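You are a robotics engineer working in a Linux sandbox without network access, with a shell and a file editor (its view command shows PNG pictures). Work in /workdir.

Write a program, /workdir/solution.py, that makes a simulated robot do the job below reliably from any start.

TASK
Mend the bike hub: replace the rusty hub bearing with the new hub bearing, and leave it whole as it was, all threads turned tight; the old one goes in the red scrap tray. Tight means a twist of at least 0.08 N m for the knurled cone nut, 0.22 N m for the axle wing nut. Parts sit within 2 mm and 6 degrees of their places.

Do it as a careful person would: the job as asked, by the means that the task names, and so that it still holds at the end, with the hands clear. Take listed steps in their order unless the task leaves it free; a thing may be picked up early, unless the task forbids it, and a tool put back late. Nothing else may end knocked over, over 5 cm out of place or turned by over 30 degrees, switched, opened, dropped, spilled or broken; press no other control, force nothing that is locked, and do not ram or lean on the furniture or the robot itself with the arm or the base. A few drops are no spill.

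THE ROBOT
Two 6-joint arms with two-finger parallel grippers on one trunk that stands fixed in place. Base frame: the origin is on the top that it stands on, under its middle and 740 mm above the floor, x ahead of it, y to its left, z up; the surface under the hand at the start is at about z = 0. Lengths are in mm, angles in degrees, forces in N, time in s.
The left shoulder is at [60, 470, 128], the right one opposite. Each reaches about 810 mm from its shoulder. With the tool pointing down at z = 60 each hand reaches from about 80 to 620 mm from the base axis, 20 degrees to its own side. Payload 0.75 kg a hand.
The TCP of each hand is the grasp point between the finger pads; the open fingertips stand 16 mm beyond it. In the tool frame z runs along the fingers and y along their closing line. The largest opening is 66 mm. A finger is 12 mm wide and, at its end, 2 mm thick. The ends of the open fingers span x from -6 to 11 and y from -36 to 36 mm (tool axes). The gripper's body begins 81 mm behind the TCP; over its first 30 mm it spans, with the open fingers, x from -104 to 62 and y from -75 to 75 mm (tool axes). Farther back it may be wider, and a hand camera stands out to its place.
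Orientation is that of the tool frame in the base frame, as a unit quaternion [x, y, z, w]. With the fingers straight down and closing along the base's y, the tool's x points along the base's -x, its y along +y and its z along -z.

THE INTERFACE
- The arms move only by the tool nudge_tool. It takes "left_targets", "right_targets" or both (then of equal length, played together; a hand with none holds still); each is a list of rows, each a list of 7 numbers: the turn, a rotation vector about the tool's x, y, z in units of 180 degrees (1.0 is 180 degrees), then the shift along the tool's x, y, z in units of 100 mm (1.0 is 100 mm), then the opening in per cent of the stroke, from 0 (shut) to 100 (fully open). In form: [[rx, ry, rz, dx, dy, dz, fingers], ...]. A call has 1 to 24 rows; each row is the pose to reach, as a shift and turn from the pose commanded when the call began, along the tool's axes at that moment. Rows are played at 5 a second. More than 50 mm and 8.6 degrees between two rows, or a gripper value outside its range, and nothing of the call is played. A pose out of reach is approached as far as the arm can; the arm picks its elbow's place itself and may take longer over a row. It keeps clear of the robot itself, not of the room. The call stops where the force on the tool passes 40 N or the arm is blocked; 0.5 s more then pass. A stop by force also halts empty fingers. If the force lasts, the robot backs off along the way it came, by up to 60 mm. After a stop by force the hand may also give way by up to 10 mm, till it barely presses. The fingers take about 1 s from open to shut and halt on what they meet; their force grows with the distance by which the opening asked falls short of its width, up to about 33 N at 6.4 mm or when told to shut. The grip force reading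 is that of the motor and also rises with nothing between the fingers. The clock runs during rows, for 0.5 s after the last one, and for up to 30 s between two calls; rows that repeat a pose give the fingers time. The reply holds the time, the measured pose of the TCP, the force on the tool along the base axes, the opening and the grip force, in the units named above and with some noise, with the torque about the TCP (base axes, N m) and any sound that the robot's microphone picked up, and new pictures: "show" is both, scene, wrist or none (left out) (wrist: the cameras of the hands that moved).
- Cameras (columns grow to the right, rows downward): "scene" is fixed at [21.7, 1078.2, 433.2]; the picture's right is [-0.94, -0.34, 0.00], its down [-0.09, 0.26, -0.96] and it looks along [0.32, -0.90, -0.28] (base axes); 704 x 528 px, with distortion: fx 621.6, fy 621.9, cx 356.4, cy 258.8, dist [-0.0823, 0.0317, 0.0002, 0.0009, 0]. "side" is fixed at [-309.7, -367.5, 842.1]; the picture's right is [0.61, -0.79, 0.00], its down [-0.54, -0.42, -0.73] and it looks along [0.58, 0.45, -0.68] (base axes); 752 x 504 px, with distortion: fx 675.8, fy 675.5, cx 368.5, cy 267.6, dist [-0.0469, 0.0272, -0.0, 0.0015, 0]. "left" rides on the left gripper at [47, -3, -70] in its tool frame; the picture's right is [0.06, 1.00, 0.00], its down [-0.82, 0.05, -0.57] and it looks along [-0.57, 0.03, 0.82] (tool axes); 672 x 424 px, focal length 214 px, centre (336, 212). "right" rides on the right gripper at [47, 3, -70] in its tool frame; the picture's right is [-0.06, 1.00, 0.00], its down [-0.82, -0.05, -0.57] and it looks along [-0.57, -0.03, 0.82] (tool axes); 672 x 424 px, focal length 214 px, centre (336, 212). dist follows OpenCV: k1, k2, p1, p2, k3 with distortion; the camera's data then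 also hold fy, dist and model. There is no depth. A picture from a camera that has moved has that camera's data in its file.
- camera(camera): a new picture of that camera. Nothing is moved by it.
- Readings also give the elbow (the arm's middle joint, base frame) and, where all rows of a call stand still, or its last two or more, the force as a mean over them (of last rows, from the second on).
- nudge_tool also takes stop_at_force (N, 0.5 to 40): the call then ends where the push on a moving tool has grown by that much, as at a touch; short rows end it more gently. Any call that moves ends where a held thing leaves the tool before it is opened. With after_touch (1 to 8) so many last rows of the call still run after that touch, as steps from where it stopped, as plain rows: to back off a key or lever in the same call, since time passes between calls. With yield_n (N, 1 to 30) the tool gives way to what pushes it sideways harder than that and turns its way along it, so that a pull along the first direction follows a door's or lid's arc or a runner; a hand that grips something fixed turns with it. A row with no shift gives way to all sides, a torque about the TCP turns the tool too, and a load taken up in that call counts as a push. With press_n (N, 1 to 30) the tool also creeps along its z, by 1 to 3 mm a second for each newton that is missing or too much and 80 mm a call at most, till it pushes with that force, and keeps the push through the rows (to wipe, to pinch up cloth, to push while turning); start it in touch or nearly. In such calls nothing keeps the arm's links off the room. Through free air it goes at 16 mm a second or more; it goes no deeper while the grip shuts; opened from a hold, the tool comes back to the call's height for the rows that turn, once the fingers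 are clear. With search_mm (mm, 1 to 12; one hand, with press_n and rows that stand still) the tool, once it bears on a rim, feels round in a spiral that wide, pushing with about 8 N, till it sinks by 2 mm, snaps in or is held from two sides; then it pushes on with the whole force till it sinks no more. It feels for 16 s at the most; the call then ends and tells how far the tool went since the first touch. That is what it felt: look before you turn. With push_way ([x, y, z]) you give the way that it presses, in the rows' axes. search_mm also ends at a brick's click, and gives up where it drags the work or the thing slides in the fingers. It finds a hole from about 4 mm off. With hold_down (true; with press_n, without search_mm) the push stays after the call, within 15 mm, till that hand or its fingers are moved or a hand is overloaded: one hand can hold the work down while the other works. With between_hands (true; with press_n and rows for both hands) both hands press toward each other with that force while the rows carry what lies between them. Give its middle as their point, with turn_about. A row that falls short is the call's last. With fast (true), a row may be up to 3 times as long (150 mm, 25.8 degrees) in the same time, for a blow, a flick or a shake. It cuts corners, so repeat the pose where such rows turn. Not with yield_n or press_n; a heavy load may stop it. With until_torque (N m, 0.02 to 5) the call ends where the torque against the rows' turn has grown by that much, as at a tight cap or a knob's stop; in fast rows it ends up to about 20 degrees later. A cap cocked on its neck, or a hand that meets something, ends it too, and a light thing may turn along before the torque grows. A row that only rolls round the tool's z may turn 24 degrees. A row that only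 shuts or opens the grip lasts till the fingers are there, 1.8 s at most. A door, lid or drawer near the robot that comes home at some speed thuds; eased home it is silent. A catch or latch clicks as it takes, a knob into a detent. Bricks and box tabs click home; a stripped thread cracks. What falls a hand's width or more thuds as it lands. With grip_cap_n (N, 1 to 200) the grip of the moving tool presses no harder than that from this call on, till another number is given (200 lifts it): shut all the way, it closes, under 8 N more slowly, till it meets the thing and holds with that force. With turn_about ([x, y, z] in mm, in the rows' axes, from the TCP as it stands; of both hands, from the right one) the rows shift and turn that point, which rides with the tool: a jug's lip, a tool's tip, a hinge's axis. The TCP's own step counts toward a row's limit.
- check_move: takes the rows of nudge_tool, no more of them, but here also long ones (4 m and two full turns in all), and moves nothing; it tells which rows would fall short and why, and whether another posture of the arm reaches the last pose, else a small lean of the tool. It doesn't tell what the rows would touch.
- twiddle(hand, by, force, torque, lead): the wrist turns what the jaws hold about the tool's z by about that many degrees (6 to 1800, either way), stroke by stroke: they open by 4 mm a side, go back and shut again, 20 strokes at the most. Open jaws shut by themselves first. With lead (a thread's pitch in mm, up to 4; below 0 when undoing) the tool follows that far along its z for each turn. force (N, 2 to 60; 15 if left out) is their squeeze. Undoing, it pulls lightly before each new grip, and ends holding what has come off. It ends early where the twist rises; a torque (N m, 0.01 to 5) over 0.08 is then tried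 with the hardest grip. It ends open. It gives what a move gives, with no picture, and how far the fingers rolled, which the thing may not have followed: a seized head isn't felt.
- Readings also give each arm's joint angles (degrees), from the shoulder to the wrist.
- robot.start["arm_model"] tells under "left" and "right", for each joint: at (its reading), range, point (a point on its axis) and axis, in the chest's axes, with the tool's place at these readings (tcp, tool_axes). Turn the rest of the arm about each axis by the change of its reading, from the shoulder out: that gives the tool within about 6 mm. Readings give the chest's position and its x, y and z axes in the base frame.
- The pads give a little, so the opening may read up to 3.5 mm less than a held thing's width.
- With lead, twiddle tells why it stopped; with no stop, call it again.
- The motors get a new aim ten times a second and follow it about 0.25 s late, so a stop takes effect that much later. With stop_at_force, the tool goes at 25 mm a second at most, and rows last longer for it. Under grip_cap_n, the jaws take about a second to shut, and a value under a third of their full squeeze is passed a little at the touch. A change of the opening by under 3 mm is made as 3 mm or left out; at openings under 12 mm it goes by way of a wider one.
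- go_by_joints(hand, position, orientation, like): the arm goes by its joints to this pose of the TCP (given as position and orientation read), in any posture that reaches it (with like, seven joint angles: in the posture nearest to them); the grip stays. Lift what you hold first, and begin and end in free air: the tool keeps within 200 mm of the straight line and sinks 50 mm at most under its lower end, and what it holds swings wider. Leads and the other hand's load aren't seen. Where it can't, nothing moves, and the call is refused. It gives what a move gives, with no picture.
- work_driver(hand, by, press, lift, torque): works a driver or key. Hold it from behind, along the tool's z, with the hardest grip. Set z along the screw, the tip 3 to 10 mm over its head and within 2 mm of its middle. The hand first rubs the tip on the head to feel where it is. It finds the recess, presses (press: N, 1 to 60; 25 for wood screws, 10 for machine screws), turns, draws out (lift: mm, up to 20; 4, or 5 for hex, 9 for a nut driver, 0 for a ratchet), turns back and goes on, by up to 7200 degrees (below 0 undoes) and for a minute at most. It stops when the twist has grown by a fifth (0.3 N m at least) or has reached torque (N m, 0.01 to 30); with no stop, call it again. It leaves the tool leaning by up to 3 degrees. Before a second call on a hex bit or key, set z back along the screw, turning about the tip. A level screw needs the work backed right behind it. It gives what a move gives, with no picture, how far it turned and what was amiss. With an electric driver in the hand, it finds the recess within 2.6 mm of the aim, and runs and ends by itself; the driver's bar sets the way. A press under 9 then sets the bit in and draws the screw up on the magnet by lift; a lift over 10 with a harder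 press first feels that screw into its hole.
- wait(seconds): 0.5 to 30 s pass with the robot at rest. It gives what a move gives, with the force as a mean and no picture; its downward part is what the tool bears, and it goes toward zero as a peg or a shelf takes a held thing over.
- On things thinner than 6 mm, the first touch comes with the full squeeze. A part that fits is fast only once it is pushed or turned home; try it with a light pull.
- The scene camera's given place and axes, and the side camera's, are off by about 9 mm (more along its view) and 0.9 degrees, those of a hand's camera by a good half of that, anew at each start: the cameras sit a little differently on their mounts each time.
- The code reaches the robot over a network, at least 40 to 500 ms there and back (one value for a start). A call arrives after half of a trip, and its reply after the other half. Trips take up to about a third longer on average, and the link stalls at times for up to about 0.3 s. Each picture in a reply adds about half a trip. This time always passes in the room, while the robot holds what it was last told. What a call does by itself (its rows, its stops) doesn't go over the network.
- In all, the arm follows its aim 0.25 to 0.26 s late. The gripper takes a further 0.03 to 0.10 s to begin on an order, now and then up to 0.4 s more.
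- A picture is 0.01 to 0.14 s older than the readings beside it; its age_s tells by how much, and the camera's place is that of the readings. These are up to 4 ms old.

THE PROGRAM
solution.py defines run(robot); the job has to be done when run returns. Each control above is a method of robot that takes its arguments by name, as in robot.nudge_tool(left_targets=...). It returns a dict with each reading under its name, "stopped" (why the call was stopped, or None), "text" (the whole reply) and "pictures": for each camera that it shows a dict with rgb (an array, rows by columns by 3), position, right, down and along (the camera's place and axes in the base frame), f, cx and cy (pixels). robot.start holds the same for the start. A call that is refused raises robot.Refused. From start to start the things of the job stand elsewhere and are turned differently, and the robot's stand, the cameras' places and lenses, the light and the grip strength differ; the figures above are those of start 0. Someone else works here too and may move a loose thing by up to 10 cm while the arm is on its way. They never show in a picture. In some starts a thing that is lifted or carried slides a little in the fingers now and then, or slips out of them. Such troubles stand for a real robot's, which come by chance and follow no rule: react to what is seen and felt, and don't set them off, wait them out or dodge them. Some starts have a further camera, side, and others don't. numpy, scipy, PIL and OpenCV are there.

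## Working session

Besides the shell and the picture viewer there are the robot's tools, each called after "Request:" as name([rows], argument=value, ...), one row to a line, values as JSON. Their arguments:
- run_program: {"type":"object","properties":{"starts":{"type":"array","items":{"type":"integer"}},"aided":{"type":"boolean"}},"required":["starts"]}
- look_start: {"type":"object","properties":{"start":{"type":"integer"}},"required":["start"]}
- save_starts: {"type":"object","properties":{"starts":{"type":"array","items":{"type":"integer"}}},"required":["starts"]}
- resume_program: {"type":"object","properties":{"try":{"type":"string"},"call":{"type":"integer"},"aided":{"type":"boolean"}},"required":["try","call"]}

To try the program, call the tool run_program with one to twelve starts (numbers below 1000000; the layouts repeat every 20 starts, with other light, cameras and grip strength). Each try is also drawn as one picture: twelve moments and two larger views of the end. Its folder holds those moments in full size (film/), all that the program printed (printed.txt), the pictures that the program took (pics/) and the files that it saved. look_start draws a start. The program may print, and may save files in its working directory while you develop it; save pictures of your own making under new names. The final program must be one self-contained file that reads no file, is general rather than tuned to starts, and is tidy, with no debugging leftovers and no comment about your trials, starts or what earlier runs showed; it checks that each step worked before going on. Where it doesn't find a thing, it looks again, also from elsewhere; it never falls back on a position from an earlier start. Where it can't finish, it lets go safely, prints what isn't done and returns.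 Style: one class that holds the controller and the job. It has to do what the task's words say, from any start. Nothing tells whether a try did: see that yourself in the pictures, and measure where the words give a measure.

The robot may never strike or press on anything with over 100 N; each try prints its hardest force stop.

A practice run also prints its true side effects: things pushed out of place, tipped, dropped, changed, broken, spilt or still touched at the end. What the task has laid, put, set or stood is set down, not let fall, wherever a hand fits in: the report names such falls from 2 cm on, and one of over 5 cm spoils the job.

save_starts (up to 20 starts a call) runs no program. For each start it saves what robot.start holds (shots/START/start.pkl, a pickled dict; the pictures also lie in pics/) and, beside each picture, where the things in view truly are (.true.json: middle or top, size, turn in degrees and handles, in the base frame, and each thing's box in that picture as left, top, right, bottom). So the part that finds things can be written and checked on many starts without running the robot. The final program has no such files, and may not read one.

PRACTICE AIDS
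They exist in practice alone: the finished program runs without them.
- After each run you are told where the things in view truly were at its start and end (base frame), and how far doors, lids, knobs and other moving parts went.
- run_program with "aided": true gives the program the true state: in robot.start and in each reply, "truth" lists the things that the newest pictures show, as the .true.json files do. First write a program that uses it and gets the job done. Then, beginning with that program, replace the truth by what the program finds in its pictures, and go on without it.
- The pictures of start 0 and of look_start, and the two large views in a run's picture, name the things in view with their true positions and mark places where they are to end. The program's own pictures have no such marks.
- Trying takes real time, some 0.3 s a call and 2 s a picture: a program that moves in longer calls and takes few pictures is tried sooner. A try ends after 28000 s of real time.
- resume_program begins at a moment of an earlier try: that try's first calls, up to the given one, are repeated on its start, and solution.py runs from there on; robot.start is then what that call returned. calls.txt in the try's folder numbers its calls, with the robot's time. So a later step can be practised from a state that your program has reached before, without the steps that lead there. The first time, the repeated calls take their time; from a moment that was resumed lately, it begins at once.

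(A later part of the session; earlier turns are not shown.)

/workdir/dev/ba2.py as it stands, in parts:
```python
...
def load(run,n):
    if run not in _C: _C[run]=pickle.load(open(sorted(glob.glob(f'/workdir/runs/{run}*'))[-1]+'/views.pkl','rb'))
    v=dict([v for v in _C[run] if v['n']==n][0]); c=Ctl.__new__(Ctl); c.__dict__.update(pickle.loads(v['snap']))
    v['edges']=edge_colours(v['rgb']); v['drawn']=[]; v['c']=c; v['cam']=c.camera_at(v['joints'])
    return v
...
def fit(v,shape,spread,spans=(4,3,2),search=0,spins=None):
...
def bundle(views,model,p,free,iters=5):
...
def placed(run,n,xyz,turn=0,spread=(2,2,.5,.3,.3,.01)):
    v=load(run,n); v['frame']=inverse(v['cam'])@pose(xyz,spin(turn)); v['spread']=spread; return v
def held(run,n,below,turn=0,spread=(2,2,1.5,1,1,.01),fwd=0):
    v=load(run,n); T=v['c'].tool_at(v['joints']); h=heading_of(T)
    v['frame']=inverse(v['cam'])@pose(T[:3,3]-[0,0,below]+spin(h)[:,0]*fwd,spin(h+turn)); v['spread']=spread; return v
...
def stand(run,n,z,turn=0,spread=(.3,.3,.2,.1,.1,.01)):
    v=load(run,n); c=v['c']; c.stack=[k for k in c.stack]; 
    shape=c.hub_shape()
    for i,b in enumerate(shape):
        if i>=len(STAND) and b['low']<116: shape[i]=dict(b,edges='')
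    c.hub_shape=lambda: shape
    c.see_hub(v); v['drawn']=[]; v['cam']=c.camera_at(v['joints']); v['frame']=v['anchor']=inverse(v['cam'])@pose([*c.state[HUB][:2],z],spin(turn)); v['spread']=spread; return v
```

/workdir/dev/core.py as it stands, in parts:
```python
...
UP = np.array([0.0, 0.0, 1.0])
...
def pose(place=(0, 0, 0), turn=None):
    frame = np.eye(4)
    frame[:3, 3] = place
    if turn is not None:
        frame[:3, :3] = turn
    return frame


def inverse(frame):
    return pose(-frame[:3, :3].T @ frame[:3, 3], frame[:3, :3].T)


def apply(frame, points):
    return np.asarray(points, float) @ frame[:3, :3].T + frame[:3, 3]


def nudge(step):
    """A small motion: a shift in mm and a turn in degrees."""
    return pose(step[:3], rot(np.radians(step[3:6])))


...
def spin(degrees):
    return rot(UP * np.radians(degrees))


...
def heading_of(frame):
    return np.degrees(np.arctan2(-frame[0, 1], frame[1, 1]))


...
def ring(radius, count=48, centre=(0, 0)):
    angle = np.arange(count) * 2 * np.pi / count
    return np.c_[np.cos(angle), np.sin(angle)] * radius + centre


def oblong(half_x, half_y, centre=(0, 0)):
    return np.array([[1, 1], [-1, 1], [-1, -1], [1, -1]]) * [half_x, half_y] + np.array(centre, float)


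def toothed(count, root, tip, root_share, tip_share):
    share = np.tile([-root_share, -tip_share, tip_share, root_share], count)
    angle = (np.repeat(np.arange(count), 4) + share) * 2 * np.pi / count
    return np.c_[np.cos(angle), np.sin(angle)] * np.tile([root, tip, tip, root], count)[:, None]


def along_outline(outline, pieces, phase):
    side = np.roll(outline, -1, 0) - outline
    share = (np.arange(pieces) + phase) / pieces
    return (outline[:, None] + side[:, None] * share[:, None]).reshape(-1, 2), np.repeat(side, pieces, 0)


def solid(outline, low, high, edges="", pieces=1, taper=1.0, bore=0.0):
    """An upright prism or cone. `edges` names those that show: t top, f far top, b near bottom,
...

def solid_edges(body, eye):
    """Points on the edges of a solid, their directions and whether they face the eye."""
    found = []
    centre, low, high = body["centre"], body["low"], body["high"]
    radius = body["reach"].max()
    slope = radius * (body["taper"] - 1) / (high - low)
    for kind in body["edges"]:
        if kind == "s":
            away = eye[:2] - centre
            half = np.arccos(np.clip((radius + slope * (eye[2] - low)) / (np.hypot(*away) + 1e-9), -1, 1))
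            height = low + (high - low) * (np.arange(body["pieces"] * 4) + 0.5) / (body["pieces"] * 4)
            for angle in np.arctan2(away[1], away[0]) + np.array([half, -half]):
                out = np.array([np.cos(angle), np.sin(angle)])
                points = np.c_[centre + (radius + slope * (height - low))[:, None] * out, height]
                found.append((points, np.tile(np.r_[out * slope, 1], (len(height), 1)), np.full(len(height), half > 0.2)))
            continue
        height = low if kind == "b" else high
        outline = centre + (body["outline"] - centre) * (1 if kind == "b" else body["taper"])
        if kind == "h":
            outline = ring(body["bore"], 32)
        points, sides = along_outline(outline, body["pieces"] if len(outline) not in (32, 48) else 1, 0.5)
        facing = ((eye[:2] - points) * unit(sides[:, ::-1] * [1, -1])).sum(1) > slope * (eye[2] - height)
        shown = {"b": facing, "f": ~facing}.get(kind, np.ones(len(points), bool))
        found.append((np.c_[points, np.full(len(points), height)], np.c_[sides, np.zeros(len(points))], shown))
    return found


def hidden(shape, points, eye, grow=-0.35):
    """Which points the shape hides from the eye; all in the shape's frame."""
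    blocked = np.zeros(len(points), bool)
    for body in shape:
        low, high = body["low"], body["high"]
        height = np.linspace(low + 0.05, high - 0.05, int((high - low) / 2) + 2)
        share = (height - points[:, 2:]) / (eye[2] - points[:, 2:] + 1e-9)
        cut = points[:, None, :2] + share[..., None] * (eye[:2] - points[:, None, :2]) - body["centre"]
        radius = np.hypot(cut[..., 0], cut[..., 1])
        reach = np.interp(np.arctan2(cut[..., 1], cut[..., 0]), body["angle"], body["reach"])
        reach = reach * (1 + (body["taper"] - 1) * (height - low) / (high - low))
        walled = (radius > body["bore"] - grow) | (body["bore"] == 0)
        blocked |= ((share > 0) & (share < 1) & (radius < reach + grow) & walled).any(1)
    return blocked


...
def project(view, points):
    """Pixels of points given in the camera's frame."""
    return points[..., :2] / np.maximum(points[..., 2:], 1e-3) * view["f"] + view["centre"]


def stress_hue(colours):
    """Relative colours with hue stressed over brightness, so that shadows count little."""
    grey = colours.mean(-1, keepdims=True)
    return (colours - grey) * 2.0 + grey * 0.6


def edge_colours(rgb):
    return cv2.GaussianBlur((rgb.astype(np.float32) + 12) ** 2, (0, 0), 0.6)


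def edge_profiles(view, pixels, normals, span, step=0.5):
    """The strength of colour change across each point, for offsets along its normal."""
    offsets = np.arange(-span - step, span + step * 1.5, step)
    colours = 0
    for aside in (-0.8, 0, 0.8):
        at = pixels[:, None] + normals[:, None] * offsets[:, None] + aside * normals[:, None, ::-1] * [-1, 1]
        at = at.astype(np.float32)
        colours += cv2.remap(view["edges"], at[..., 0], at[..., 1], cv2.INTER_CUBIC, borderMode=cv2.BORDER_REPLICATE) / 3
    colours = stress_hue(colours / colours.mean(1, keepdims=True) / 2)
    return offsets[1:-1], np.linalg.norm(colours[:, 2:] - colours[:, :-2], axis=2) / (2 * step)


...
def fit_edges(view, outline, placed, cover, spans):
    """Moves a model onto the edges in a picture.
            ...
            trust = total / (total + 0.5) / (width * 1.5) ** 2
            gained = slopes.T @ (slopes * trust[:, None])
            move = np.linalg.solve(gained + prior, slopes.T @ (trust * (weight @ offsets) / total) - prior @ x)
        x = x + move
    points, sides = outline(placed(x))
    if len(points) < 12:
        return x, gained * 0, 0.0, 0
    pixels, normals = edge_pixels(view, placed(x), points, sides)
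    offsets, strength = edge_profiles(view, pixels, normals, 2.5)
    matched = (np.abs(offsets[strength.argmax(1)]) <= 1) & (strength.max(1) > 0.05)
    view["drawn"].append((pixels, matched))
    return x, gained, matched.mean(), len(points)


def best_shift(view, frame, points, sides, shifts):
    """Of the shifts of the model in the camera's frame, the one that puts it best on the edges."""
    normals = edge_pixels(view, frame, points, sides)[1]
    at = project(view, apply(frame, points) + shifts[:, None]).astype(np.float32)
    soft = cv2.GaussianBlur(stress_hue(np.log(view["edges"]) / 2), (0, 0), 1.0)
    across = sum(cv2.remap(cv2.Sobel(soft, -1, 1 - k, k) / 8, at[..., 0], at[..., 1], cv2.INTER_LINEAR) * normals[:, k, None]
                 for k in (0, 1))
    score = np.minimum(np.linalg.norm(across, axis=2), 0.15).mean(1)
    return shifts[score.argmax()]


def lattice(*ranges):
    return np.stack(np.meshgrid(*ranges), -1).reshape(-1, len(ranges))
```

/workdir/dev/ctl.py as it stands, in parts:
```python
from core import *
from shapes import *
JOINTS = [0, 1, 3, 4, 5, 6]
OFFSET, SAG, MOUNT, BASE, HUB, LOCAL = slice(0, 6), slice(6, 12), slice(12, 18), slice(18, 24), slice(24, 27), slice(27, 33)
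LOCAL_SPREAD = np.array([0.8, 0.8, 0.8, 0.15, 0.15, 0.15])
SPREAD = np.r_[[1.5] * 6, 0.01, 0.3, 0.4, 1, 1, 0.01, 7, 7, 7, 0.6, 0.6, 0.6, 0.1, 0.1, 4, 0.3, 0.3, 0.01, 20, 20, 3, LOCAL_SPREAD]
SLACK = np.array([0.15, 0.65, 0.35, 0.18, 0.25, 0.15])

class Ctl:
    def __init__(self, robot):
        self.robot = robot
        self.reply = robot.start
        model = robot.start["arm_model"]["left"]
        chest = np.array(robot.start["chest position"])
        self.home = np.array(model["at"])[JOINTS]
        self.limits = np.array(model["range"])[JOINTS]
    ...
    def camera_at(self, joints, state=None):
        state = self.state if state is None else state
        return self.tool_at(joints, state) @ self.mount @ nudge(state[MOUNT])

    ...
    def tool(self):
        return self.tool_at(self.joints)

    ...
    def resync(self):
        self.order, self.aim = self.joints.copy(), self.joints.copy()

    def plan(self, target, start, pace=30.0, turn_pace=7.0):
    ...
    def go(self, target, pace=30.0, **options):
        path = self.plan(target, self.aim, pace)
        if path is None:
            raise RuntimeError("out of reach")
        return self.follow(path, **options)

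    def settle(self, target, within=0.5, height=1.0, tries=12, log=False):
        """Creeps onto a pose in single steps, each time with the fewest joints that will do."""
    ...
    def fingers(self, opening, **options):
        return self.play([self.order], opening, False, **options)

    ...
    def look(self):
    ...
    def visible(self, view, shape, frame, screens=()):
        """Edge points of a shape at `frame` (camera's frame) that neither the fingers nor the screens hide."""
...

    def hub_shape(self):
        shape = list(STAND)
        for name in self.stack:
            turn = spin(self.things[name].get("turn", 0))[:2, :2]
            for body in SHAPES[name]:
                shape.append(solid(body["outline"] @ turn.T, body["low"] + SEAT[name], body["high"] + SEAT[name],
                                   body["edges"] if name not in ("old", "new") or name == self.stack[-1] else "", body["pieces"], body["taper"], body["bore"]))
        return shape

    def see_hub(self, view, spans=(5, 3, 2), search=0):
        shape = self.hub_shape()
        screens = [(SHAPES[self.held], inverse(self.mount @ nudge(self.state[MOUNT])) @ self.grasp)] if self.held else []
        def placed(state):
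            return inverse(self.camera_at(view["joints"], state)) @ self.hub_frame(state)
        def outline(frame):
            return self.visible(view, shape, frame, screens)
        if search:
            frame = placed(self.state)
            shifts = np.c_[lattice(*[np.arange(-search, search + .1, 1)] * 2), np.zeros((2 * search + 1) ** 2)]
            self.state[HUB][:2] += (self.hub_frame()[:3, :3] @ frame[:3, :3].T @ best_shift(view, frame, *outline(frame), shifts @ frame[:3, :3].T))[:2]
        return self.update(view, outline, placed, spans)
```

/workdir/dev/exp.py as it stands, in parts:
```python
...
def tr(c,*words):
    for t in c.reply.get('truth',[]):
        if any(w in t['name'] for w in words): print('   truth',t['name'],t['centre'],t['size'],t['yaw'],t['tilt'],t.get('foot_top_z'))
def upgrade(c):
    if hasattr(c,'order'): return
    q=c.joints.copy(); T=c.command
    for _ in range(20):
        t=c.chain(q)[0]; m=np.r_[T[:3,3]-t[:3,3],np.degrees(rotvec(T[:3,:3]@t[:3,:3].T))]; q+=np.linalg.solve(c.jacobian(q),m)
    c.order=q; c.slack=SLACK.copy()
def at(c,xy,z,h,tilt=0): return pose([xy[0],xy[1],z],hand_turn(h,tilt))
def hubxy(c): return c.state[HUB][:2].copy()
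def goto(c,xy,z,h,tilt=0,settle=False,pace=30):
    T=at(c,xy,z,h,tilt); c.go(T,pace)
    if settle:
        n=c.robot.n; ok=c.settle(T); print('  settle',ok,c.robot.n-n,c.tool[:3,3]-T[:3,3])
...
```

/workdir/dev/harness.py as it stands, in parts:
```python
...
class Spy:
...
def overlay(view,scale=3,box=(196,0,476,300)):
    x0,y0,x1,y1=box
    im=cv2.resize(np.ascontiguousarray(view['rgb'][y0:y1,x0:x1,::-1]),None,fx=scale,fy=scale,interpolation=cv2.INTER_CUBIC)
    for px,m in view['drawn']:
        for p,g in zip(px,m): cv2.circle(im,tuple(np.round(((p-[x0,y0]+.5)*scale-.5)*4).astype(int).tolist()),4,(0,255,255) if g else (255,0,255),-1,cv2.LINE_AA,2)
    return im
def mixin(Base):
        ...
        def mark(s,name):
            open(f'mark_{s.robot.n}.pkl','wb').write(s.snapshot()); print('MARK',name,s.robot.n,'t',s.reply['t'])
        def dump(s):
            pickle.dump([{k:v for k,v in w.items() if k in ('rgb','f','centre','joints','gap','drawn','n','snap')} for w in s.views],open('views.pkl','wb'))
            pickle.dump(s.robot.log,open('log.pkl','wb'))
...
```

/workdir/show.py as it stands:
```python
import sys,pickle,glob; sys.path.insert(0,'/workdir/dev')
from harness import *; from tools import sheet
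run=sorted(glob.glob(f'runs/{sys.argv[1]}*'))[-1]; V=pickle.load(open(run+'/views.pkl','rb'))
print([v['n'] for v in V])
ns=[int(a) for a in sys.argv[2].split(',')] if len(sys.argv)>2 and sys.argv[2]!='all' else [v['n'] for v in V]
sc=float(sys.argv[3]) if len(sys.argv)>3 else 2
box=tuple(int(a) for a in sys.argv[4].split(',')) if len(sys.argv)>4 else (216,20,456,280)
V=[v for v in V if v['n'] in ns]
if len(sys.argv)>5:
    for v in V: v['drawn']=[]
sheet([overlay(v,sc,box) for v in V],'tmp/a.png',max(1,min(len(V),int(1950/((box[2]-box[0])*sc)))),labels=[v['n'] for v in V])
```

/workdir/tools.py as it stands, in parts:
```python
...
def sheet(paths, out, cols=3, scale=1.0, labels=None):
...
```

```bash
cd /workdir; python3 - <<'E'
s=open('dev/core.py').read()
s=s.replace("return cv2.GaussianBlur((rgb.astype(np.float32) + 12) ** 2, (0, 0), 0.6)","return cv2.GaussianBlur(rgb.astype(np.float32) + 12, (0, 0), 0.6)")
s=s.replace("colours = stress_hue(colours / colours.mean(1, keepdims=True) / 2)","colours = stress_hue(colours / colours.mean(1, keepdims=True))")
s=s.replace('stress_hue(np.log(view["edges"]) / 2)','stress_hue(np.log(view["edges"]))')
open('dev/core.py','w').write(s)
E
cat > tmp/cal4.py <<'E'
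import sys; sys.path.insert(0,'/workdir/dev')
from ba2 import *
wing=lambda p:[solid(ring(p['r']/.915),0,p['h'],'th',taper=.915,bore=p['b'])]+[s for k in (-1,1) for s in (solid(oblong(p['a'],p['w'],(k*p['c'],0)),10,19,'t',4),solid(oblong(2.5,2.3,(k*10,0)),4,13),solid(oblong(2,2.3,(k*21,0)),8,16))]
p=dict(r=8,h=10.1,b=4,a=3,w=2.2,c=16)
S=(2,2,1.5,1,1,6); S2=(2,2,.5,.3,.3,6)
V=[held('007',n,18.5,0,S) for n in (128,138,148)]+[placed('007',n,(350,180,0),-30,S2) for n in (150,152)]+[placed('018',n,(350,180,0),-30,S2) for n in (449,452)]
V+=[stand('004',n,156,90,(.3,.3,.2,.1,.1,5)) for n in [v['n'] for v in pickle.load(open(glob.glob('runs/004*')[0]+'/views.pkl','rb'))][3:9]]
for v in V[:7]: print(fit(v,wing(p),v['spread'],search=5))
p=bundle(V,wing,p,['r','h','b','a','w','c'],7)
nb=lambda p:[solid(ring(p['r']),0,9,'th',bore=p['b']),solid(ring(p['r1']),8.9,9,'th',bore=p['r0'])]
p=dict(r=14.3,b=5,r1=11.5,r0=7.5)
V2=[placed('018',n,(203,140,0)) for n in (443,452,454,456)]+[placed('014',n,(203,140,0)) for n in (321,357)]
for v in V2: print(fit(v,nb(p),v['spread'],search=5))
p=bundle(V2,nb,p,['r','b','r1','r0'])
ims=[]
for v in V+V2:
    u=project(v,apply(v['frame'],(0,0,9))).astype(int); x0,y0=max(0,u[0]-45),max(0,u[1]-55)
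    ims.append(overlay(v,4,(x0,y0,x0+90,y0+110)))
sheet(ims,'tmp/a.png',5,labels=[v['n'] for v in V+V2])
E
python3 tmp/cal4.py
```

```text
(array([ 0.76,  0.02, -1.1 ,  0.44,  0.42,  0.2 ]), np.float64(0.6941176470588235), 85)
(array([ 0.63, -0.01, -0.65,  0.45,  0.43,  0.29]), np.float64(0.7294117647058823), 85)
(array([ 0.39, -0.02, -1.06,  0.5 ,  0.69,  0.21]), np.float64(0.788235294117647), 85)
(array([ 0.24,  0.26, -0.06,  0.07,  0.04,  0.3 ]), np.float64(0.7962962962962963), 108)
(array([ 0.88,  0.14, -0.07,  0.03,  0.03,  0.11]), np.float64(0.8240740740740741), 108)
(array([-0.57,  0.05, -0.06, -0.  ,  0.03, -1.27]), np.float64(0.5943396226415094), 106)
(array([-0.12,  0.17, -0.04, -0.  ,  0.04,  0.39]), np.float64(0.4672897196261682), 107)
0 0.466 {'r': 7.91, 'h': 10.28, 'b': 4.13, 'a': 2.68, 'w': 2.21, 'c': 15.56}
1 0.409 {'r': 7.9, 'h': 10.32, 'b': 4.16, 'a': 2.57, 'w': 2.2, 'c': 15.35}
2 0.373 {'r': 7.9, 'h': 10.29, 'b': 4.15, 'a': 2.56, 'w': 2.19, 'c': 15.32}
3 0.368 {'r': 7.89, 'h': 10.3, 'b': 4.16, 'a': 2.57, 'w': 2.19, 'c': 15.31}
4 0.376 {'r': 7.89, 'h': 10.3, 'b': 4.15, 'a': 2.57, 'w': 2.18, 'c': 15.29}
5 0.372 {'r': 7.9, 'h': 10.29, 'b': 4.15, 'a': 2.58, 'w': 2.19, 'c': 15.28}
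6 0.376 {'r': 7.89, 'h': 10.29, 'b': 4.16, 'a': 2.6, 'w': 2.18, 'c': 15.25}
128 share 0.80 85 world [348.49 180.41 228.11] [  0.85   0.62 -29.87] tool [ 1.14  0.19 20.32]
138 share 0.88 85 world [349.07 180.06  13.56] [  1.07   0.77 -29.84] tool [ 1.19  0.05 20.19]
148 share 0.87 85 world [350.42 178.24   0.61] [  1.09   0.8  -29.7 ] tool [ 1.12  0.09 20.19]
150 share 0.88 108 world [351.15 177.88   0.07] [  0.17   0.01 -29.74] tool [ 0.36 -0.04 20.9 ]
152 share 0.89 108 world [351.12 177.79   0.02] [  0.06   0.02 -29.94] tool [-12.67  -7.84  46.71]
449 share 0.55 106 world [351.12 175.08  -0.09] [  0.01   0.04 -31.76] tool [-62.85  62.87 253.87]
452 share 0.47 106 world [351.64 174.96  -0.08] [  0.02   0.07 -28.81] tool [-165.75   35.41  199.89]
8 share 0.81 103 world [254.65  98.62 155.94] [ 0.01  0.01 90.22] tool [-26.9    1.16  76.21]
10 share 0.89 107 world [254.22  99.13 155.98] [ 0.01  0.01 90.53] tool [-1.49  1.39 57.64]
13 share 0.74 111 world [253.32  99.44 155.94] [-0.   -0.   90.58] tool [-27.12  -2.35  71.79]
15 share 0.85 107 world [253.19  99.7  155.97] [-0.01 -0.01 90.24] tool [ 0.22 -2.73 58.1 ]
17 share 0.86 107 world [253.32  99.87 155.97] [-0.01 -0.01 90.34] tool [-0.95 -0.75 58.84]
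20 share 0.90 108 world [253.2   99.88 155.98] [-0.   -0.01 90.33] tool [-0.22 -0.8  43.84]
(array([ 0.2 ,  0.29,  0.26, -0.  ,  0.02, -0.  ]), np.float64(0.65625), 160)
(array([ 0.5 ,  0.21,  0.09,  0.  , -0.03, -0.  ]), np.float64(0.45), 160)
(array([-1.73, -0.18,  0.3 ,  0.03, -0.16,  0.  ]), np.float64(0.53125), 160)
(array([-2.13, -0.5 ,  0.62,  0.08, -0.15,  0.  ]), np.float64(0.6875), 160)
(array([ 0.29,  0.64,  0.62, -0.01,  0.04, -0.  ]), np.float64(0.8), 160)
(array([ 0.44,  0.51,  0.66, -0.01,  0.04, -0.  ]), np.float64(0.80625), 160)
0 0.513 {'r': 14.25, 'b': 5.36, 'r1': 11.88, 'r0': 8.11}
1 0.36 {'r': 14.2, 'b': 5.57, 'r1': 11.95, 'r0': 8.22}
2 0.289 {'r': 14.16, 'b': 5.68, 'r1': 11.96, 'r0': 8.23}
3 0.296 {'r': 14.15, 'b': 5.72, 'r1': 11.95, 'r0': 8.24}
4 0.298 {'r': 14.14, 'b': 5.73, 'r1': 11.95, 'r0': 8.23}
443 share 0.62 160 world [203.09 136.65   0.28] [-0.    0.02  0.  ] tool [ 58.45 -23.64 202.54]
452 share 0.53 160 world [202.98 136.69   0.01] [ 0.   -0.02  0.  ] tool [-16.95  -2.34 198.92]
454 share 0.50 160 world [200.92 136.35   0.28] [ 0.03 -0.12  0.  ] tool [ 19.7   -9.53 134.7 ]
456 share 0.63 160 world [200.64 136.7    0.56] [ 0.08 -0.05  0.  ] tool [ 8.74 -1.01 70.33]
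321 share 0.86 160 world [203.16 137.72   0.76] [-0.01  0.05  0.  ] tool [ 57.82 -25.26 135.37]
357 share 0.90 160 world [203.31 137.59   0.8 ] [-0.01  0.05  0.  ] tool [ 60.18 -23.77 132.08]
```

View /workdir/tmp/a.png

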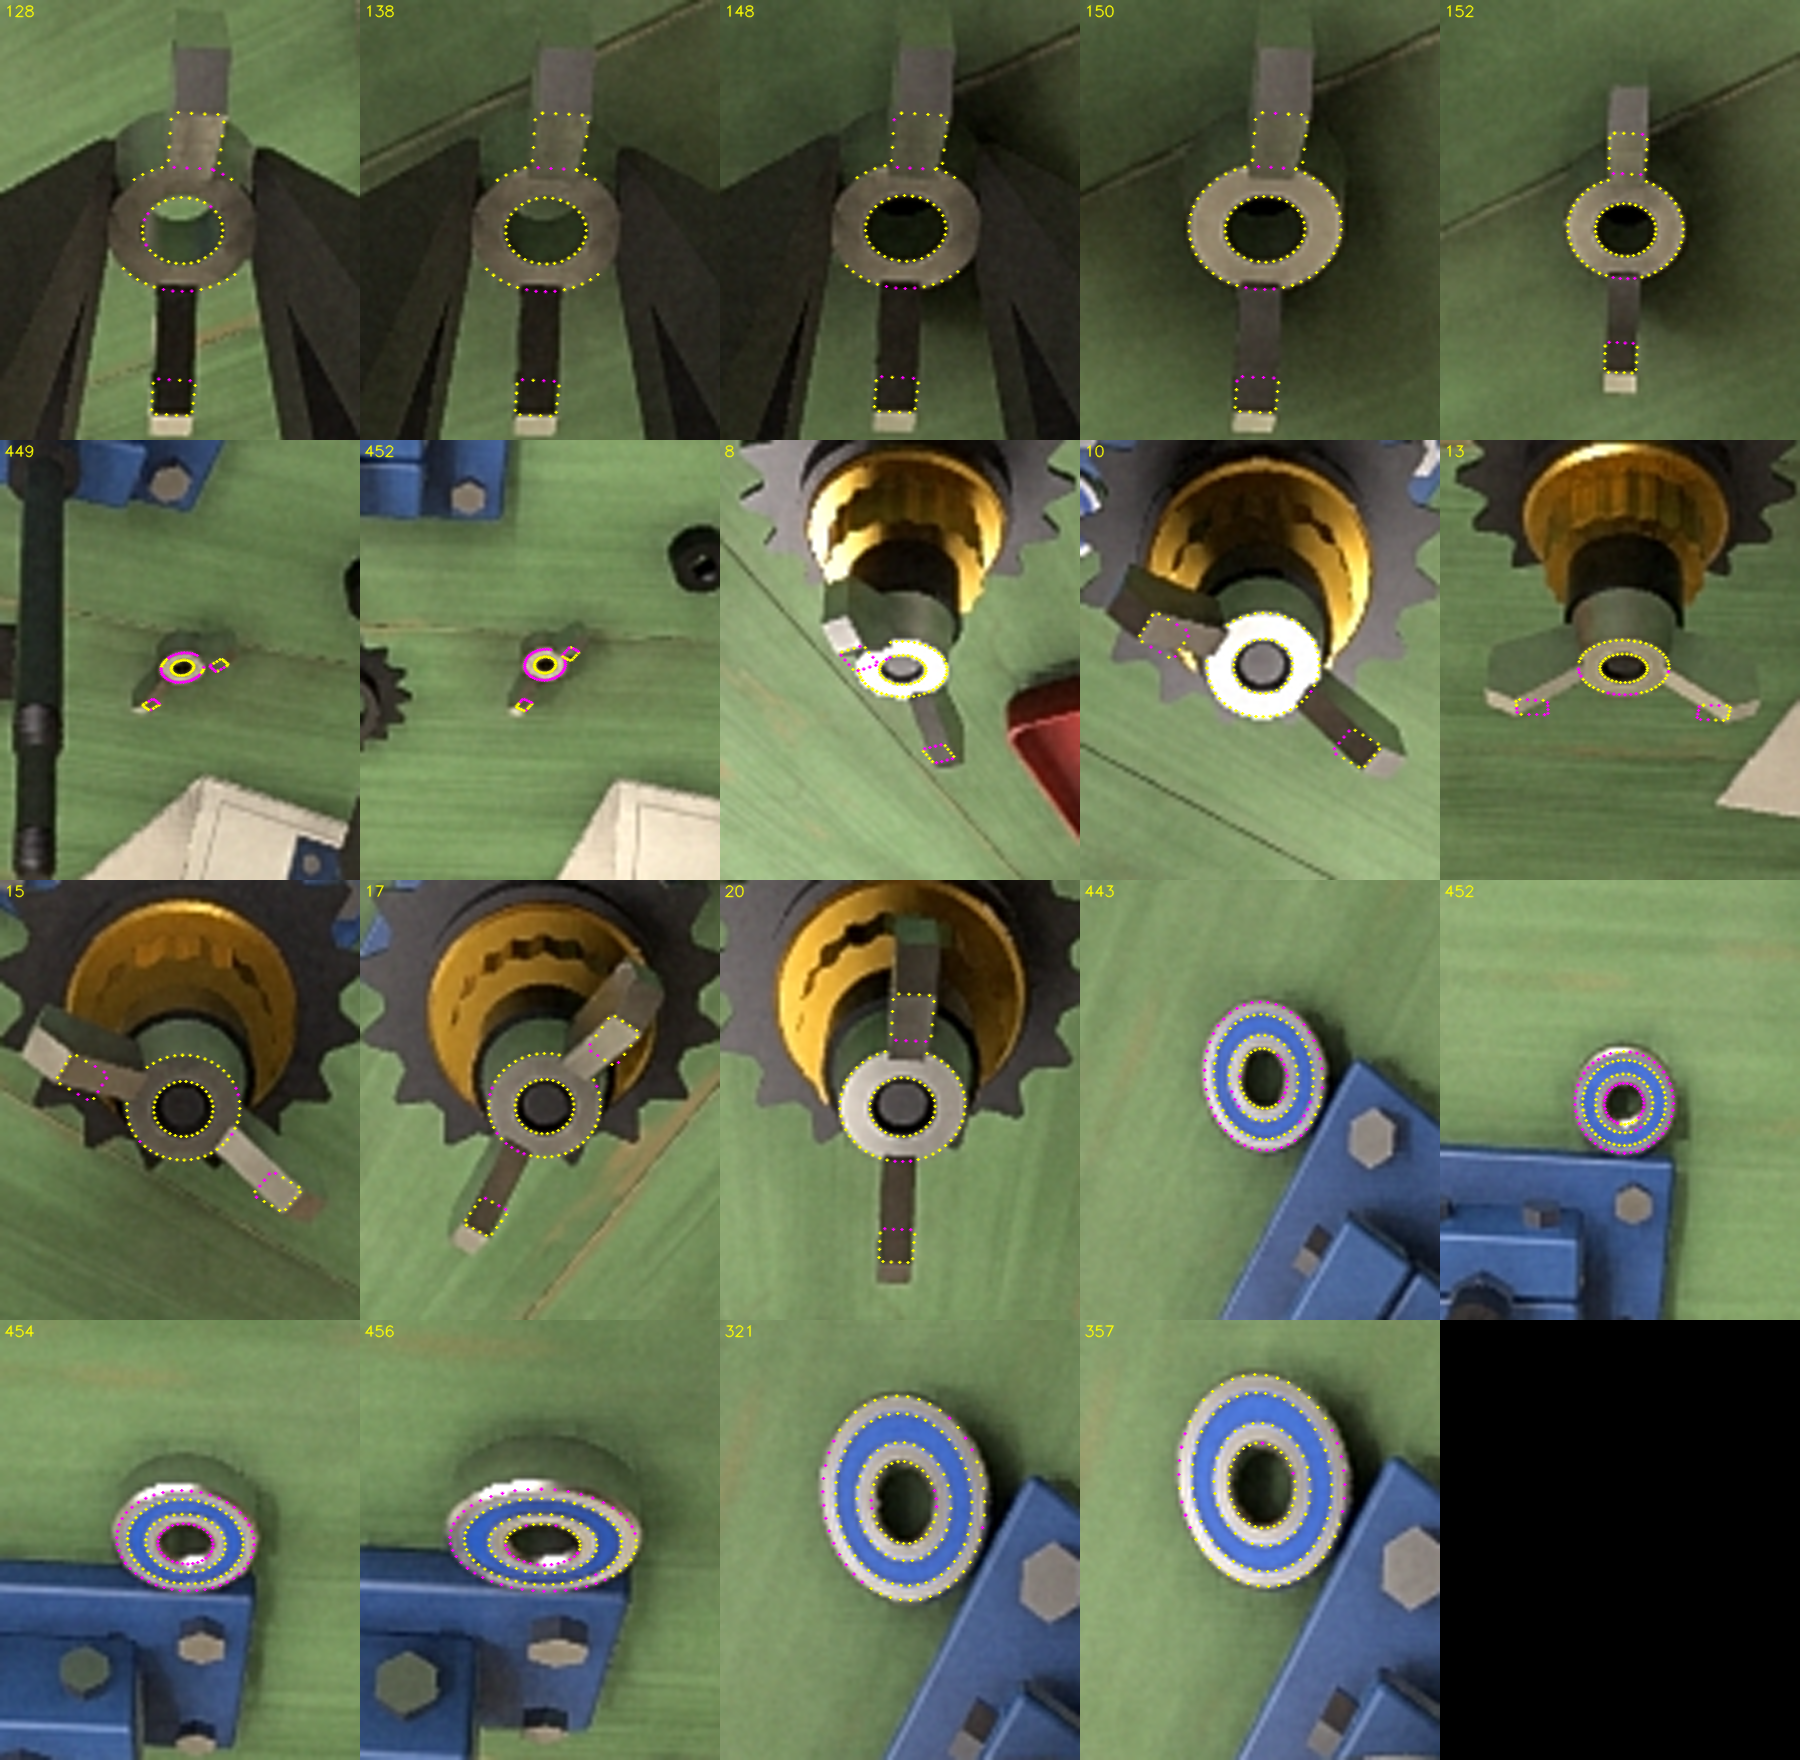

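```bash
cd /workdir; python3 - <<'E'
s=open('dev/core.py').read()
s=s.replace('''def solid_edges(body, eye):
    """Points on the edges of a solid, their directions and whether they face the eye."""
    found = []
''','''def wire(corners, pieces):
    """Edges without a body, through points in space."""
    points, sides = along_outline(np.array(corners, float), pieces, 0.5)
    return dict(points=points, sides=sides)


def solid_edges(body, eye):
    """Points on the edges of a solid, their directions and whether they face the eye."""
    if "points" in body:
        return [(body["points"], body["sides"], np.ones(len(body["points"]), bool))]
    found = []
''')
s=s.replace("(outline[:, None] + side[:, None] * share[:, None]).reshape(-1, 2)","(outline[:, None] + side[:, None] * share[:, None]).reshape(-1, outline.shape[1])")
s=s.replace('''    for body in shape:
        low, high = body["low"], body["high"]
        height =''','''    for body in (body for body in shape if "low" in body):
        low, high = body["low"], body["high"]
        height =''')
s=s.replace("offsets, strength = edge_profiles(view, pixels, normals, 2.5)\n    matched","offsets, strength = edge_profiles(view, pixels, normals, 2.0)\n    matched")
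open('dev/core.py','w').write(s)
open('dev/shapes.py','w').write('''from core import *
STAND = [solid(oblong(35, 54.8), 0, 8, "fb", 20), solid(oblong(19.8, 27.3), 8, 33.3)]
STAND += [solid(ring(6.3, 6, (x, y)), 8, 12.8, "t", 2) for x in (-23, 23) for y in (-43, 43)]
STAND += [solid(ring(8.8), 33.3, 55), solid(ring(4.7), 55, 128, "s", 4), solid(ring(5), 128, 138), solid(ring(3.7), 138, 163.5, "s", 3),
          solid(ring(3.7), 163.5, 165, "f", taper=0.8)]
SHAPES = dict(
 shell=[solid(ring(19),0,5), solid(ring(28.2), 5, 8.1, "t"), solid(ring(14), 8.1, 49.6), solid(ring(28.2), 49.6, 52.65, "t"), solid(ring(19),52.65,60),solid(ring(14.15),60,72,"th",bore=5.4)],
 sprocket=[solid(toothed(16, 29.06, 34.45, .34, .05), 0, 3.5, "fb", 2, bore=17.13), solid(ring(21.8), 3.5, 12, "th", bore=17.13)],
 cone=[solid(ring(19.72), 0, 2.2, "fb"), solid(ring(14.85), 2.2, 15, "th", bore=5.14)],
 spacer=[solid(ring(10.75), 0, 12, "bsf",bore=4.5)],
 wing=[solid(ring(8.63), 0, 10.3, "th", taper=0.915, bore=4.15)]+[body for k in (-1,1) for body in (
   wire([(k*7.4,2.2,10.3),(k*17.85,2.2,19),(k*17.85,-2.2,19),(k*7.4,-2.2,10.3)],5), solid(oblong(2.5,2.2,(k*10.5,0)),3,10.8), solid(oblong(5,2.2,(k*18,0)),8,15))],
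 old=[solid(ring(14.3),0,9,'bsfh',bore=5.2)], new=[solid(ring(14.3),0,8.9,bore=5),solid(ring(11.95),8.9,9,'th',bore=8.23)])
SEAT=dict(old=55,new=55,shell=57,sprocket=117,cone=129,spacer=144,wing=156)
''')
s=open('dev/ctl.py').read()
a=s.index('    def hub_shape'); b=s.index('    def see_hub')
s=s[:a]+'''    def hub_shape(self):
        shape = list(STAND)
        for name in self.stack:
            turn = spin(self.things[name].get("turn", 0))
            for body in SHAPES[name]:
                if "points" in body:
                    shape.append(dict(points=body["points"] @ turn.T + UP * SEAT[name], sides=body["sides"] @ turn.T))
                else:
                    shape.append(solid(body["outline"] @ turn[:2, :2].T, body["low"] + SEAT[name], body["high"] + SEAT[name],
                                   body["edges"] if name not in ("old", "new") or name == self.stack[-1] else "", body["pieces"], body["taper"], body["bore"]))
        return shape

    def fit_part(self, view, name, frame, spread, search=0, screens=()):
        """Fits a part whose frame in the camera's is about `frame`."""
        def outline(frame):
            return self.visible(view, SHAPES[name], frame, screens)
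        if search:
            shifts = lattice(*[np.arange(-search, search + .1, .7)] * 2, [0.0]) @ frame[:3, :3].T
            frame = pose(frame[:3, 3] + best_shift(view, frame, *outline(frame), shifts), frame[:3, :3])
        x, _, share, count = fit_edges(view, outline, lambda step: frame @ nudge(step), np.diag(np.square(spread, dtype=float)), (4, 3, 2))
        self.debug = (x, share, count)
        return frame @ nudge(x), share

    def see_loose(self, view, name, search=0):
        thing, camera = self.things[name], self.camera_at(view["joints"])
        frame, share = self.fit_part(view, name, inverse(camera) @ pose(thing["place"], spin(thing.get("turn", 0))), (2, 2, .5, .2, .2, 5 if name in ("wing", "sprocket") else .01), search)
        frame = camera @ frame
        thing["place"], thing["turn"] = frame[:3, 3], np.degrees(np.arctan2(frame[1, 0], frame[0, 0]))
        return share

    def see_held(self, view, spread=(1, 1, .7, 1.5, 1.5, 3)):
        camera = self.mount @ nudge(self.state[MOUNT])
        spread = np.array(spread, float)
        if self.held not in ("wing", "sprocket"):
            spread[5] = .01
        frame, share = self.fit_part(view, self.held, inverse(camera) @ self.grasp, spread)
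        self.grasp = camera @ frame
        return share

'''+s[b:]
s=s.replace('''        self.order, self.aim = self.joints.copy(), self.joints.copy()
''','''        self.order, self.aim, self.bias = self.joints.copy(), self.joints.copy(), np.zeros(6)
''')
open('dev/ctl.py','w').write(s)
E
cat >> dev/exp.py <<'E'
def F(c): return np.array(c.reply['left_wrist_force'])
def part(c): return c.tool@c.grasp
def say(c,w=''):
    P=part(c) if c.held else c.tool
    print(w,'n',c.robot.n,'part-hub',P[:3,3]-[*hubxy(c),0],'axis',P[:2,2]*57.3,'F',F(c),'M',c.reply['left_moment'],'gap',c.gap,c.reply['stopped'])
def pick(c,name,h,tilt,up,fwd,opening=50):
    th=c.things[name]
    def T(dz,back=0):
        return at(c,th['place'][:2]-spin(h)[:2,0]*(fwd+back),th['place'][2]+up+dz,h,tilt)
    c.go(T(25),opening=opening); v=c.look(); print('see',c.see_loose(v,name,5),th)
    c.go(T(4),8); c.settle(T(4)); v=c.look(); print('see',c.see_loose(v,name),th)
    c.settle(T(0),height=.5); v=c.look(); print('see',c.see_loose(v,name),th,c.tool[:3,3],F(c))
    c.fingers(0); c.held=name
    G=inverse(c.tool)@pose(th['place'],spin(th['turn'])); print('grasp',G[:3,3]); G[1,3]=0; c.grasp=G
    v=c.look(); print('held',c.see_held(v),c.grasp[:3,3],c.debug,c.gap)
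    c.aim=c.joints.copy(); c.go(T(30),10); v=c.look(); print('held',c.see_held(v),c.grasp[:3,3],c.debug,c.gap)
def over(c,z,h,dxy=(0,0)):
    """tool pose that puts the held part upright on the axle at height z, with the hand's heading h"""
    G=c.grasp; R=G[:3,:3].T
    R=spin(h-heading_of(pose(turn=R)))@R
    return pose(np.r_[hubxy(c)+dxy,z]-R@G[:3,3],R)
E
cat > solution.py <<'E'
import sys; sys.path.insert(0,'/workdir/dev')
from exp import *
def run(robot):
    c=mixin(Ctl)(robot); upgrade(c)
    try:
        c.things['new']=dict(place=np.array([201,136.7,0.]))
        pick(c,'new',0,38,19,5,46)
        goto(c,c.tool[:2,3],215,0,38); c.go(over(c,190,0)); v=c.look(); print(c.see_held(v),c.grasp[:3,3],c.debug); print(c.see_hub(v),c.debug)
        c.go(over(c,170,0),8); c.settle(over(c,169,0)); v=c.look(); print(c.see_held(v),c.grasp[:3,3],c.debug); print(c.see_hub(v),c.debug)
        c.settle(over(c,168,0)); say(c); c.mark('new over axle')
        for z in (163,158,150,143,138,133,128):
            c.go(over(c,z,0),3,free=False); say(c,z)
            if z in (158,138,128): v=c.look(); print(c.see_held(v),c.grasp[:3,3],c.debug)
        c.mark('new on thread')
    finally: c.dump()
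E
ls runs/018_start0/*.pkl; echo /workdir/runs/018_start0/mark_456.pkl > resume.txt
```

```text
runs/018_start0/log.pkl
runs/018_start0/mark_450.pkl
runs/018_start0/mark_456.pkl
runs/018_start0/views.pkl
```

Request:
resume_program(try="018_start0", call=456, aided=true)

```text
start 0: the program ran to its end; ended at 799 s after 47 calls; force stops 0; side effects: bh bearing is still touched; picture: runs/019_start0/film.png
truly, at the start (base frame, mm): new hub bearing middle [209.0, 139.0, 5.0], turned 115.0 degrees; flanged hub shell middle [260.0, 100.0, 93.0], turned -90.0 degrees; three-lug sprocket middle [260.0, 100.0, 123.0], turned -90.0 degrees; axle spacer middle [260.0, 100.0, 150.0], turned -90.0 degrees; knurled cone nut middle [260.0, 100.0, 137.0], turned -90.0 degrees; axle wing nut middle [260.0, 100.0, 166.0], turned -90.0 degrees; scrap top [255.0, -190.0, 4.0], turned -90.0 degrees; red scrap tray middle [255.0, -190.0, 13.0], turned -90.0 degrees; bike hub leaflet middle [572.0, 400.0, 133.0], turned -104.0 degrees
truly, at the end (base frame, mm): new hub bearing middle [260.0, 99.0, 141.0], turned 117.0 degrees; flanged hub shell middle [158.0, 227.0, 36.0], turned -90.0 degrees; three-lug sprocket middle [385.0, 90.0, 6.0], turned -90.0 degrees; axle spacer middle [308.0, 228.0, 6.0], turned -60.0 degrees; knurled cone nut middle [236.0, 238.0, 8.0], turned -131.0 degrees; axle wing nut middle [358.0, 177.0, 10.0], turned 150.0 degrees; rusty hub bearing middle [260.0, -194.0, 9.0], turned -140.0 degrees; scrap top [255.0, -190.0, 4.0], turned -90.0 degrees; red scrap tray middle [255.0, -190.0, 13.0], turned -90.0 degrees; bike hub leaflet middle [572.0, 400.0, 133.0], turned -104.0 degrees
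resumed at 456 746.7 746.7
see 1.0 {'place': array([201.6 , 136.63,   0.08]), 'turn': np.float64(-2.3701759683489671e-07)}
see 0.975 {'place': array([201.73, 136.74,  -0.13]), 'turn': np.float64(-7.720532400613039e-07)}
see 0.9375 {'place': array([201.84, 136.75,  -0.25]), 'turn': np.float64(-2.112726737095408e-06)} [197.19 136.89  19.03] [-1.7 -0.2  3.4]
grasp [ 8.39 -0.09 17.98]
held 0.9066666666666666 [ 8.4   0.02 17.89] (array([-0.06,  0.02,  0.06,  0.  ,  0.17,  0.  ]), np.float64(0.9066666666666666), 75) 28.4
held 0.9733333333333334 [ 8.42  0.02 17.83] (array([-0.05,  0.01,  0.03,  0.01, -0.03, -0.  ]), np.float64(0.9733333333333334), 75) 28.4
0.9866666666666667 [ 8.38  0.02 17.82] (array([ 0.03, -0.  ,  0.03,  0.  , -0.18,  0.  ]), np.float64(0.9866666666666667), 75)
True (array([-0.34,  0.24, -0.05,  0.05,  0.02, -0.  ]), np.float64(0.9344262295081968), 61)
0.9733333333333334 [ 8.38  0.02 17.83] (array([ 0.  , -0.  , -0.01, -0.02,  0.02, -0.  ]), np.float64(0.9733333333333334), 75)
True (array([-0.47, -0.15,  0.  ,  0.03,  0.03, -0.03]), np.float64(0.9726027397260274), 73)
 n 493 part-hub [  0.25   0.2  168.03] axis [0.04 0.63] F [ 2.6 -9.2  0. ] M [0.15, 0.14, 0.13] gap 28.4 None
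MARK new over axle 493 t 786.0
163 n 494 part-hub [  1.36  -0.56 165.21] axis [-0.21  0.32] F [-1.4  9.4 -2.1] M [-0.05, 0.14, 0.02] gap 28.4 None
158 n 495 part-hub [  0.58  -1.11 159.39] axis [-0.07  0.4 ] F [-0.7 -1.5  4.6] M [0.27, 0.04, 0.15] gap 28.4 None
0.7894736842105263 [ 8.27 -0.   18.02] (array([ 0.2 , -0.02, -0.08, -0.26,  1.73,  0.  ]), np.float64(0.7894736842105263), 76)
150 n 497 part-hub [  0.02  -1.26 150.79] axis [0.12 0.27] F [ 0.8 -1.   3.1] M [-0.18, 0.1, -0.08] gap 28.4 None
143 n 498 part-hub [  0.03  -1.47 144.99] axis [0.04 0.04] F [-1.  -1.4  4.4] M [0.25, 0.07, 0.23] gap 28.4 None
138 n 499 part-hub [  0.29  -1.15 140.17] axis [-0.02  0.11] F [ 0.2 -2.2  5.2] M [0.24, 0.11, 0.26] gap 28.4 None
0.868421052631579 [ 8.34 -0.02 17.98] (array([-0.08, -0.02, -0.01, -0.08,  0.35,  0.  ]), np.float64(0.868421052631579), 76)
133 n 501 part-hub [ -0.04  -0.91 136.21] axis [0.08 0.06] F [-0.6 -1.6  7.9] M [0.26, 0.09, 0.21] gap 28.4 None
128 n 502 part-hub [  0.71  -0.68 135.67] axis [-0.92  0.1 ] F [-4.2 -0.5 15. ] M [0.51, 0.03, 0.22] gap 28.2 None
0.8 [ 8.07  0.18 17.65] (array([-0.01,  0.2 ,  0.42,  1.59,  0.6 ,  0.  ]), np.float64(0.8), 75)
MARK new on thread 503 t 798.6
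```

```bash
cd /workdir; cat > solution.py <<'E'
import sys; sys.path.insert(0,'/workdir/dev')
from exp import *
def run(robot):
    c=mixin(Ctl)(robot); upgrade(c)
    try:
        for z in (124,120,116,110,100,90,80,70,60,50,42,36,32,28):
            c.go(over(c,z,0),3,free=False); say(c,z)
            if z in (110,70,42,28): v=c.look(); print(c.see_held(v),c.grasp[:3,3],c.debug); tr(c,'new')
            if c.reply['stopped']: break
        c.mark('pushed')
    finally: c.dump()
E
echo /workdir/runs/019_start0/mark_503.pkl > resume.txt
```

```text
(no output)
```

Request:
resume_program(try="019_start0", call=503, aided=true)

```text
start 0: the program ran to its end; ended at 817 s after 12 calls; force stops 1, the hardest at 41 N; side effects: none; picture: runs/020_start0/film.png
truly, at the start (base frame, mm): new hub bearing middle [209.0, 139.0, 5.0], turned 115.0 degrees; flanged hub shell middle [260.0, 100.0, 93.0], turned -90.0 degrees; three-lug sprocket middle [260.0, 100.0, 123.0], turned -90.0 degrees; axle spacer middle [260.0, 100.0, 150.0], turned -90.0 degrees; knurled cone nut middle [260.0, 100.0, 137.0], turned -90.0 degrees; axle wing nut middle [260.0, 100.0, 166.0], turned -90.0 degrees; scrap top [255.0, -190.0, 4.0], turned -90.0 degrees; red scrap tray middle [255.0, -190.0, 13.0], turned -90.0 degrees; bike hub leaflet middle [572.0, 400.0, 133.0], turned -104.0 degrees
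truly, at the end (base frame, mm): new hub bearing middle [260.0, 100.0, 130.0], turned 122.0 degrees; flanged hub shell middle [158.0, 227.0, 36.0], turned -90.0 degrees; three-lug sprocket middle [385.0, 90.0, 6.0], turned -90.0 degrees; axle spacer middle [308.0, 228.0, 6.0], turned -60.0 degrees; knurled cone nut middle [236.0, 238.0, 8.0], turned -131.0 degrees; axle wing nut middle [358.0, 177.0, 10.0], turned 150.0 degrees; rusty hub bearing middle [260.0, -194.0, 9.0], turned -140.0 degrees; scrap top [255.0, -190.0, 4.0], turned -90.0 degrees; red scrap tray middle [255.0, -190.0, 13.0], turned -90.0 degrees; bike hub leaflet middle [572.0, 400.0, 133.0], turned -104.0 degrees
resumed at 503 798.6 798.6
124 n 504 part-hub [  0.27  -0.63 133.59] axis [-0.54  0.37] F [-1.7 -3.5  9.8] M [0.39, 0.02, 0.31] gap 28.2 None
120 n 505 part-hub [  0.83  -0.39 132.63] axis [-0.71  0.39] F [-5.3  8.  18.9] M [0.46, 0.05, 0.26] gap 28.2 None
116 n 506 part-hub [  0.98  -0.46 130.  ] axis [-0.85  0.68] F [-5.5  5.9 20.4] M [0.45, -0.03, 0.27] gap 28.0 None
110 n 507 part-hub [  1.41  -0.37 126.24] axis [-1.03  0.91] F [-6.7  8.  22.9] M [0.48, -0.04, 0.29] gap 28.0 None
0.726027397260274 [ 6.9   0.12 16.99] (array([ 0.45, -0.03,  1.27, -0.61,  0.17,  0.  ]), np.float64(0.726027397260274), 73)
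   truth new hub bearing [260.0, 100.0, 133.0] [29.0, 29.0, 9.0] 119.0 4 [128.0, 138.0]
100 n 509 part-hub [  4.51  -0.76 115.2 ] axis [-1.25  1.23] F [-4.8  5.3 20.6] M [0.33, -0.09, 0.25] gap 27.8 None
90 n 510 part-hub [  7.48  -1.23 102.38] axis [-1.49  1.11] F [ 2.1 -2.2 14.7] M [0.23, -0.02, 0.29] gap 23.8 None
80 n 511 part-hub [ 8.07 -1.36 92.21] axis [-1.53  1.13] F [-0.3 -1.8 17.9] M [0.24, -0.03, 0.24] gap 21.8 None
70 n 512 part-hub [ 8.07 -1.92 82.21] axis [-1.24  1.36] F [ 1.2 -1.7 16.4] M [0.22, 0.04, 0.29] gap 20.0 None
0.40816326530612246 [ 7.1   0.45 16.94] (array([-0.18,  0.33, -0.1 ,  0.11, -0.77,  0.  ]), np.float64(0.40816326530612246), 49)
   truth new hub bearing [260.0, 100.0, 131.0] [29.0, 29.0, 9.0] 121.0 6 [124.0, 137.0]
60 n 514 part-hub [ 1.91  0.29 70.52] axis [-0.99 -0.2 ] F [-7.5  4.3 20.4] M [0.8, -0.31, 0.29] gap 9.6 None
50 n 515 part-hub [ 1.98  0.26 70.65] axis [-1.5   0.13] F [ 0.4  0.3 -1.8] M [0.25, 0.03, 0.24] gap 9.6 stopped in row 5 (left hand): the force on the tool passed its limit at 41 N (the readings are from after the stop); the commanded pose is now the measured one
MARK pushed 515 t 816.5
```

```bash
cd /workdir; python3 show.py 019 all 2 246,120,446,300; cp tmp/a.png tmp/b.png; python3 show.py 020 all 3 246,120,446,300 nodots; python3 -c "
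import cv2,numpy as np
a=[cv2.imread(f'/workdir/tmp/{r}.png') for r in 'ba']
w=max(i.shape[1] for i in a)
cv2.imwrite('/workdir/tmp/a.png',np.vstack([np.pad(i,((0,4),(0,w-i.shape[1]),(0,0))) for i in a]))"
```

```text
[458, 465, 470, 472, 474, 477, 481, 496, 500, 503]
[508, 513]
```

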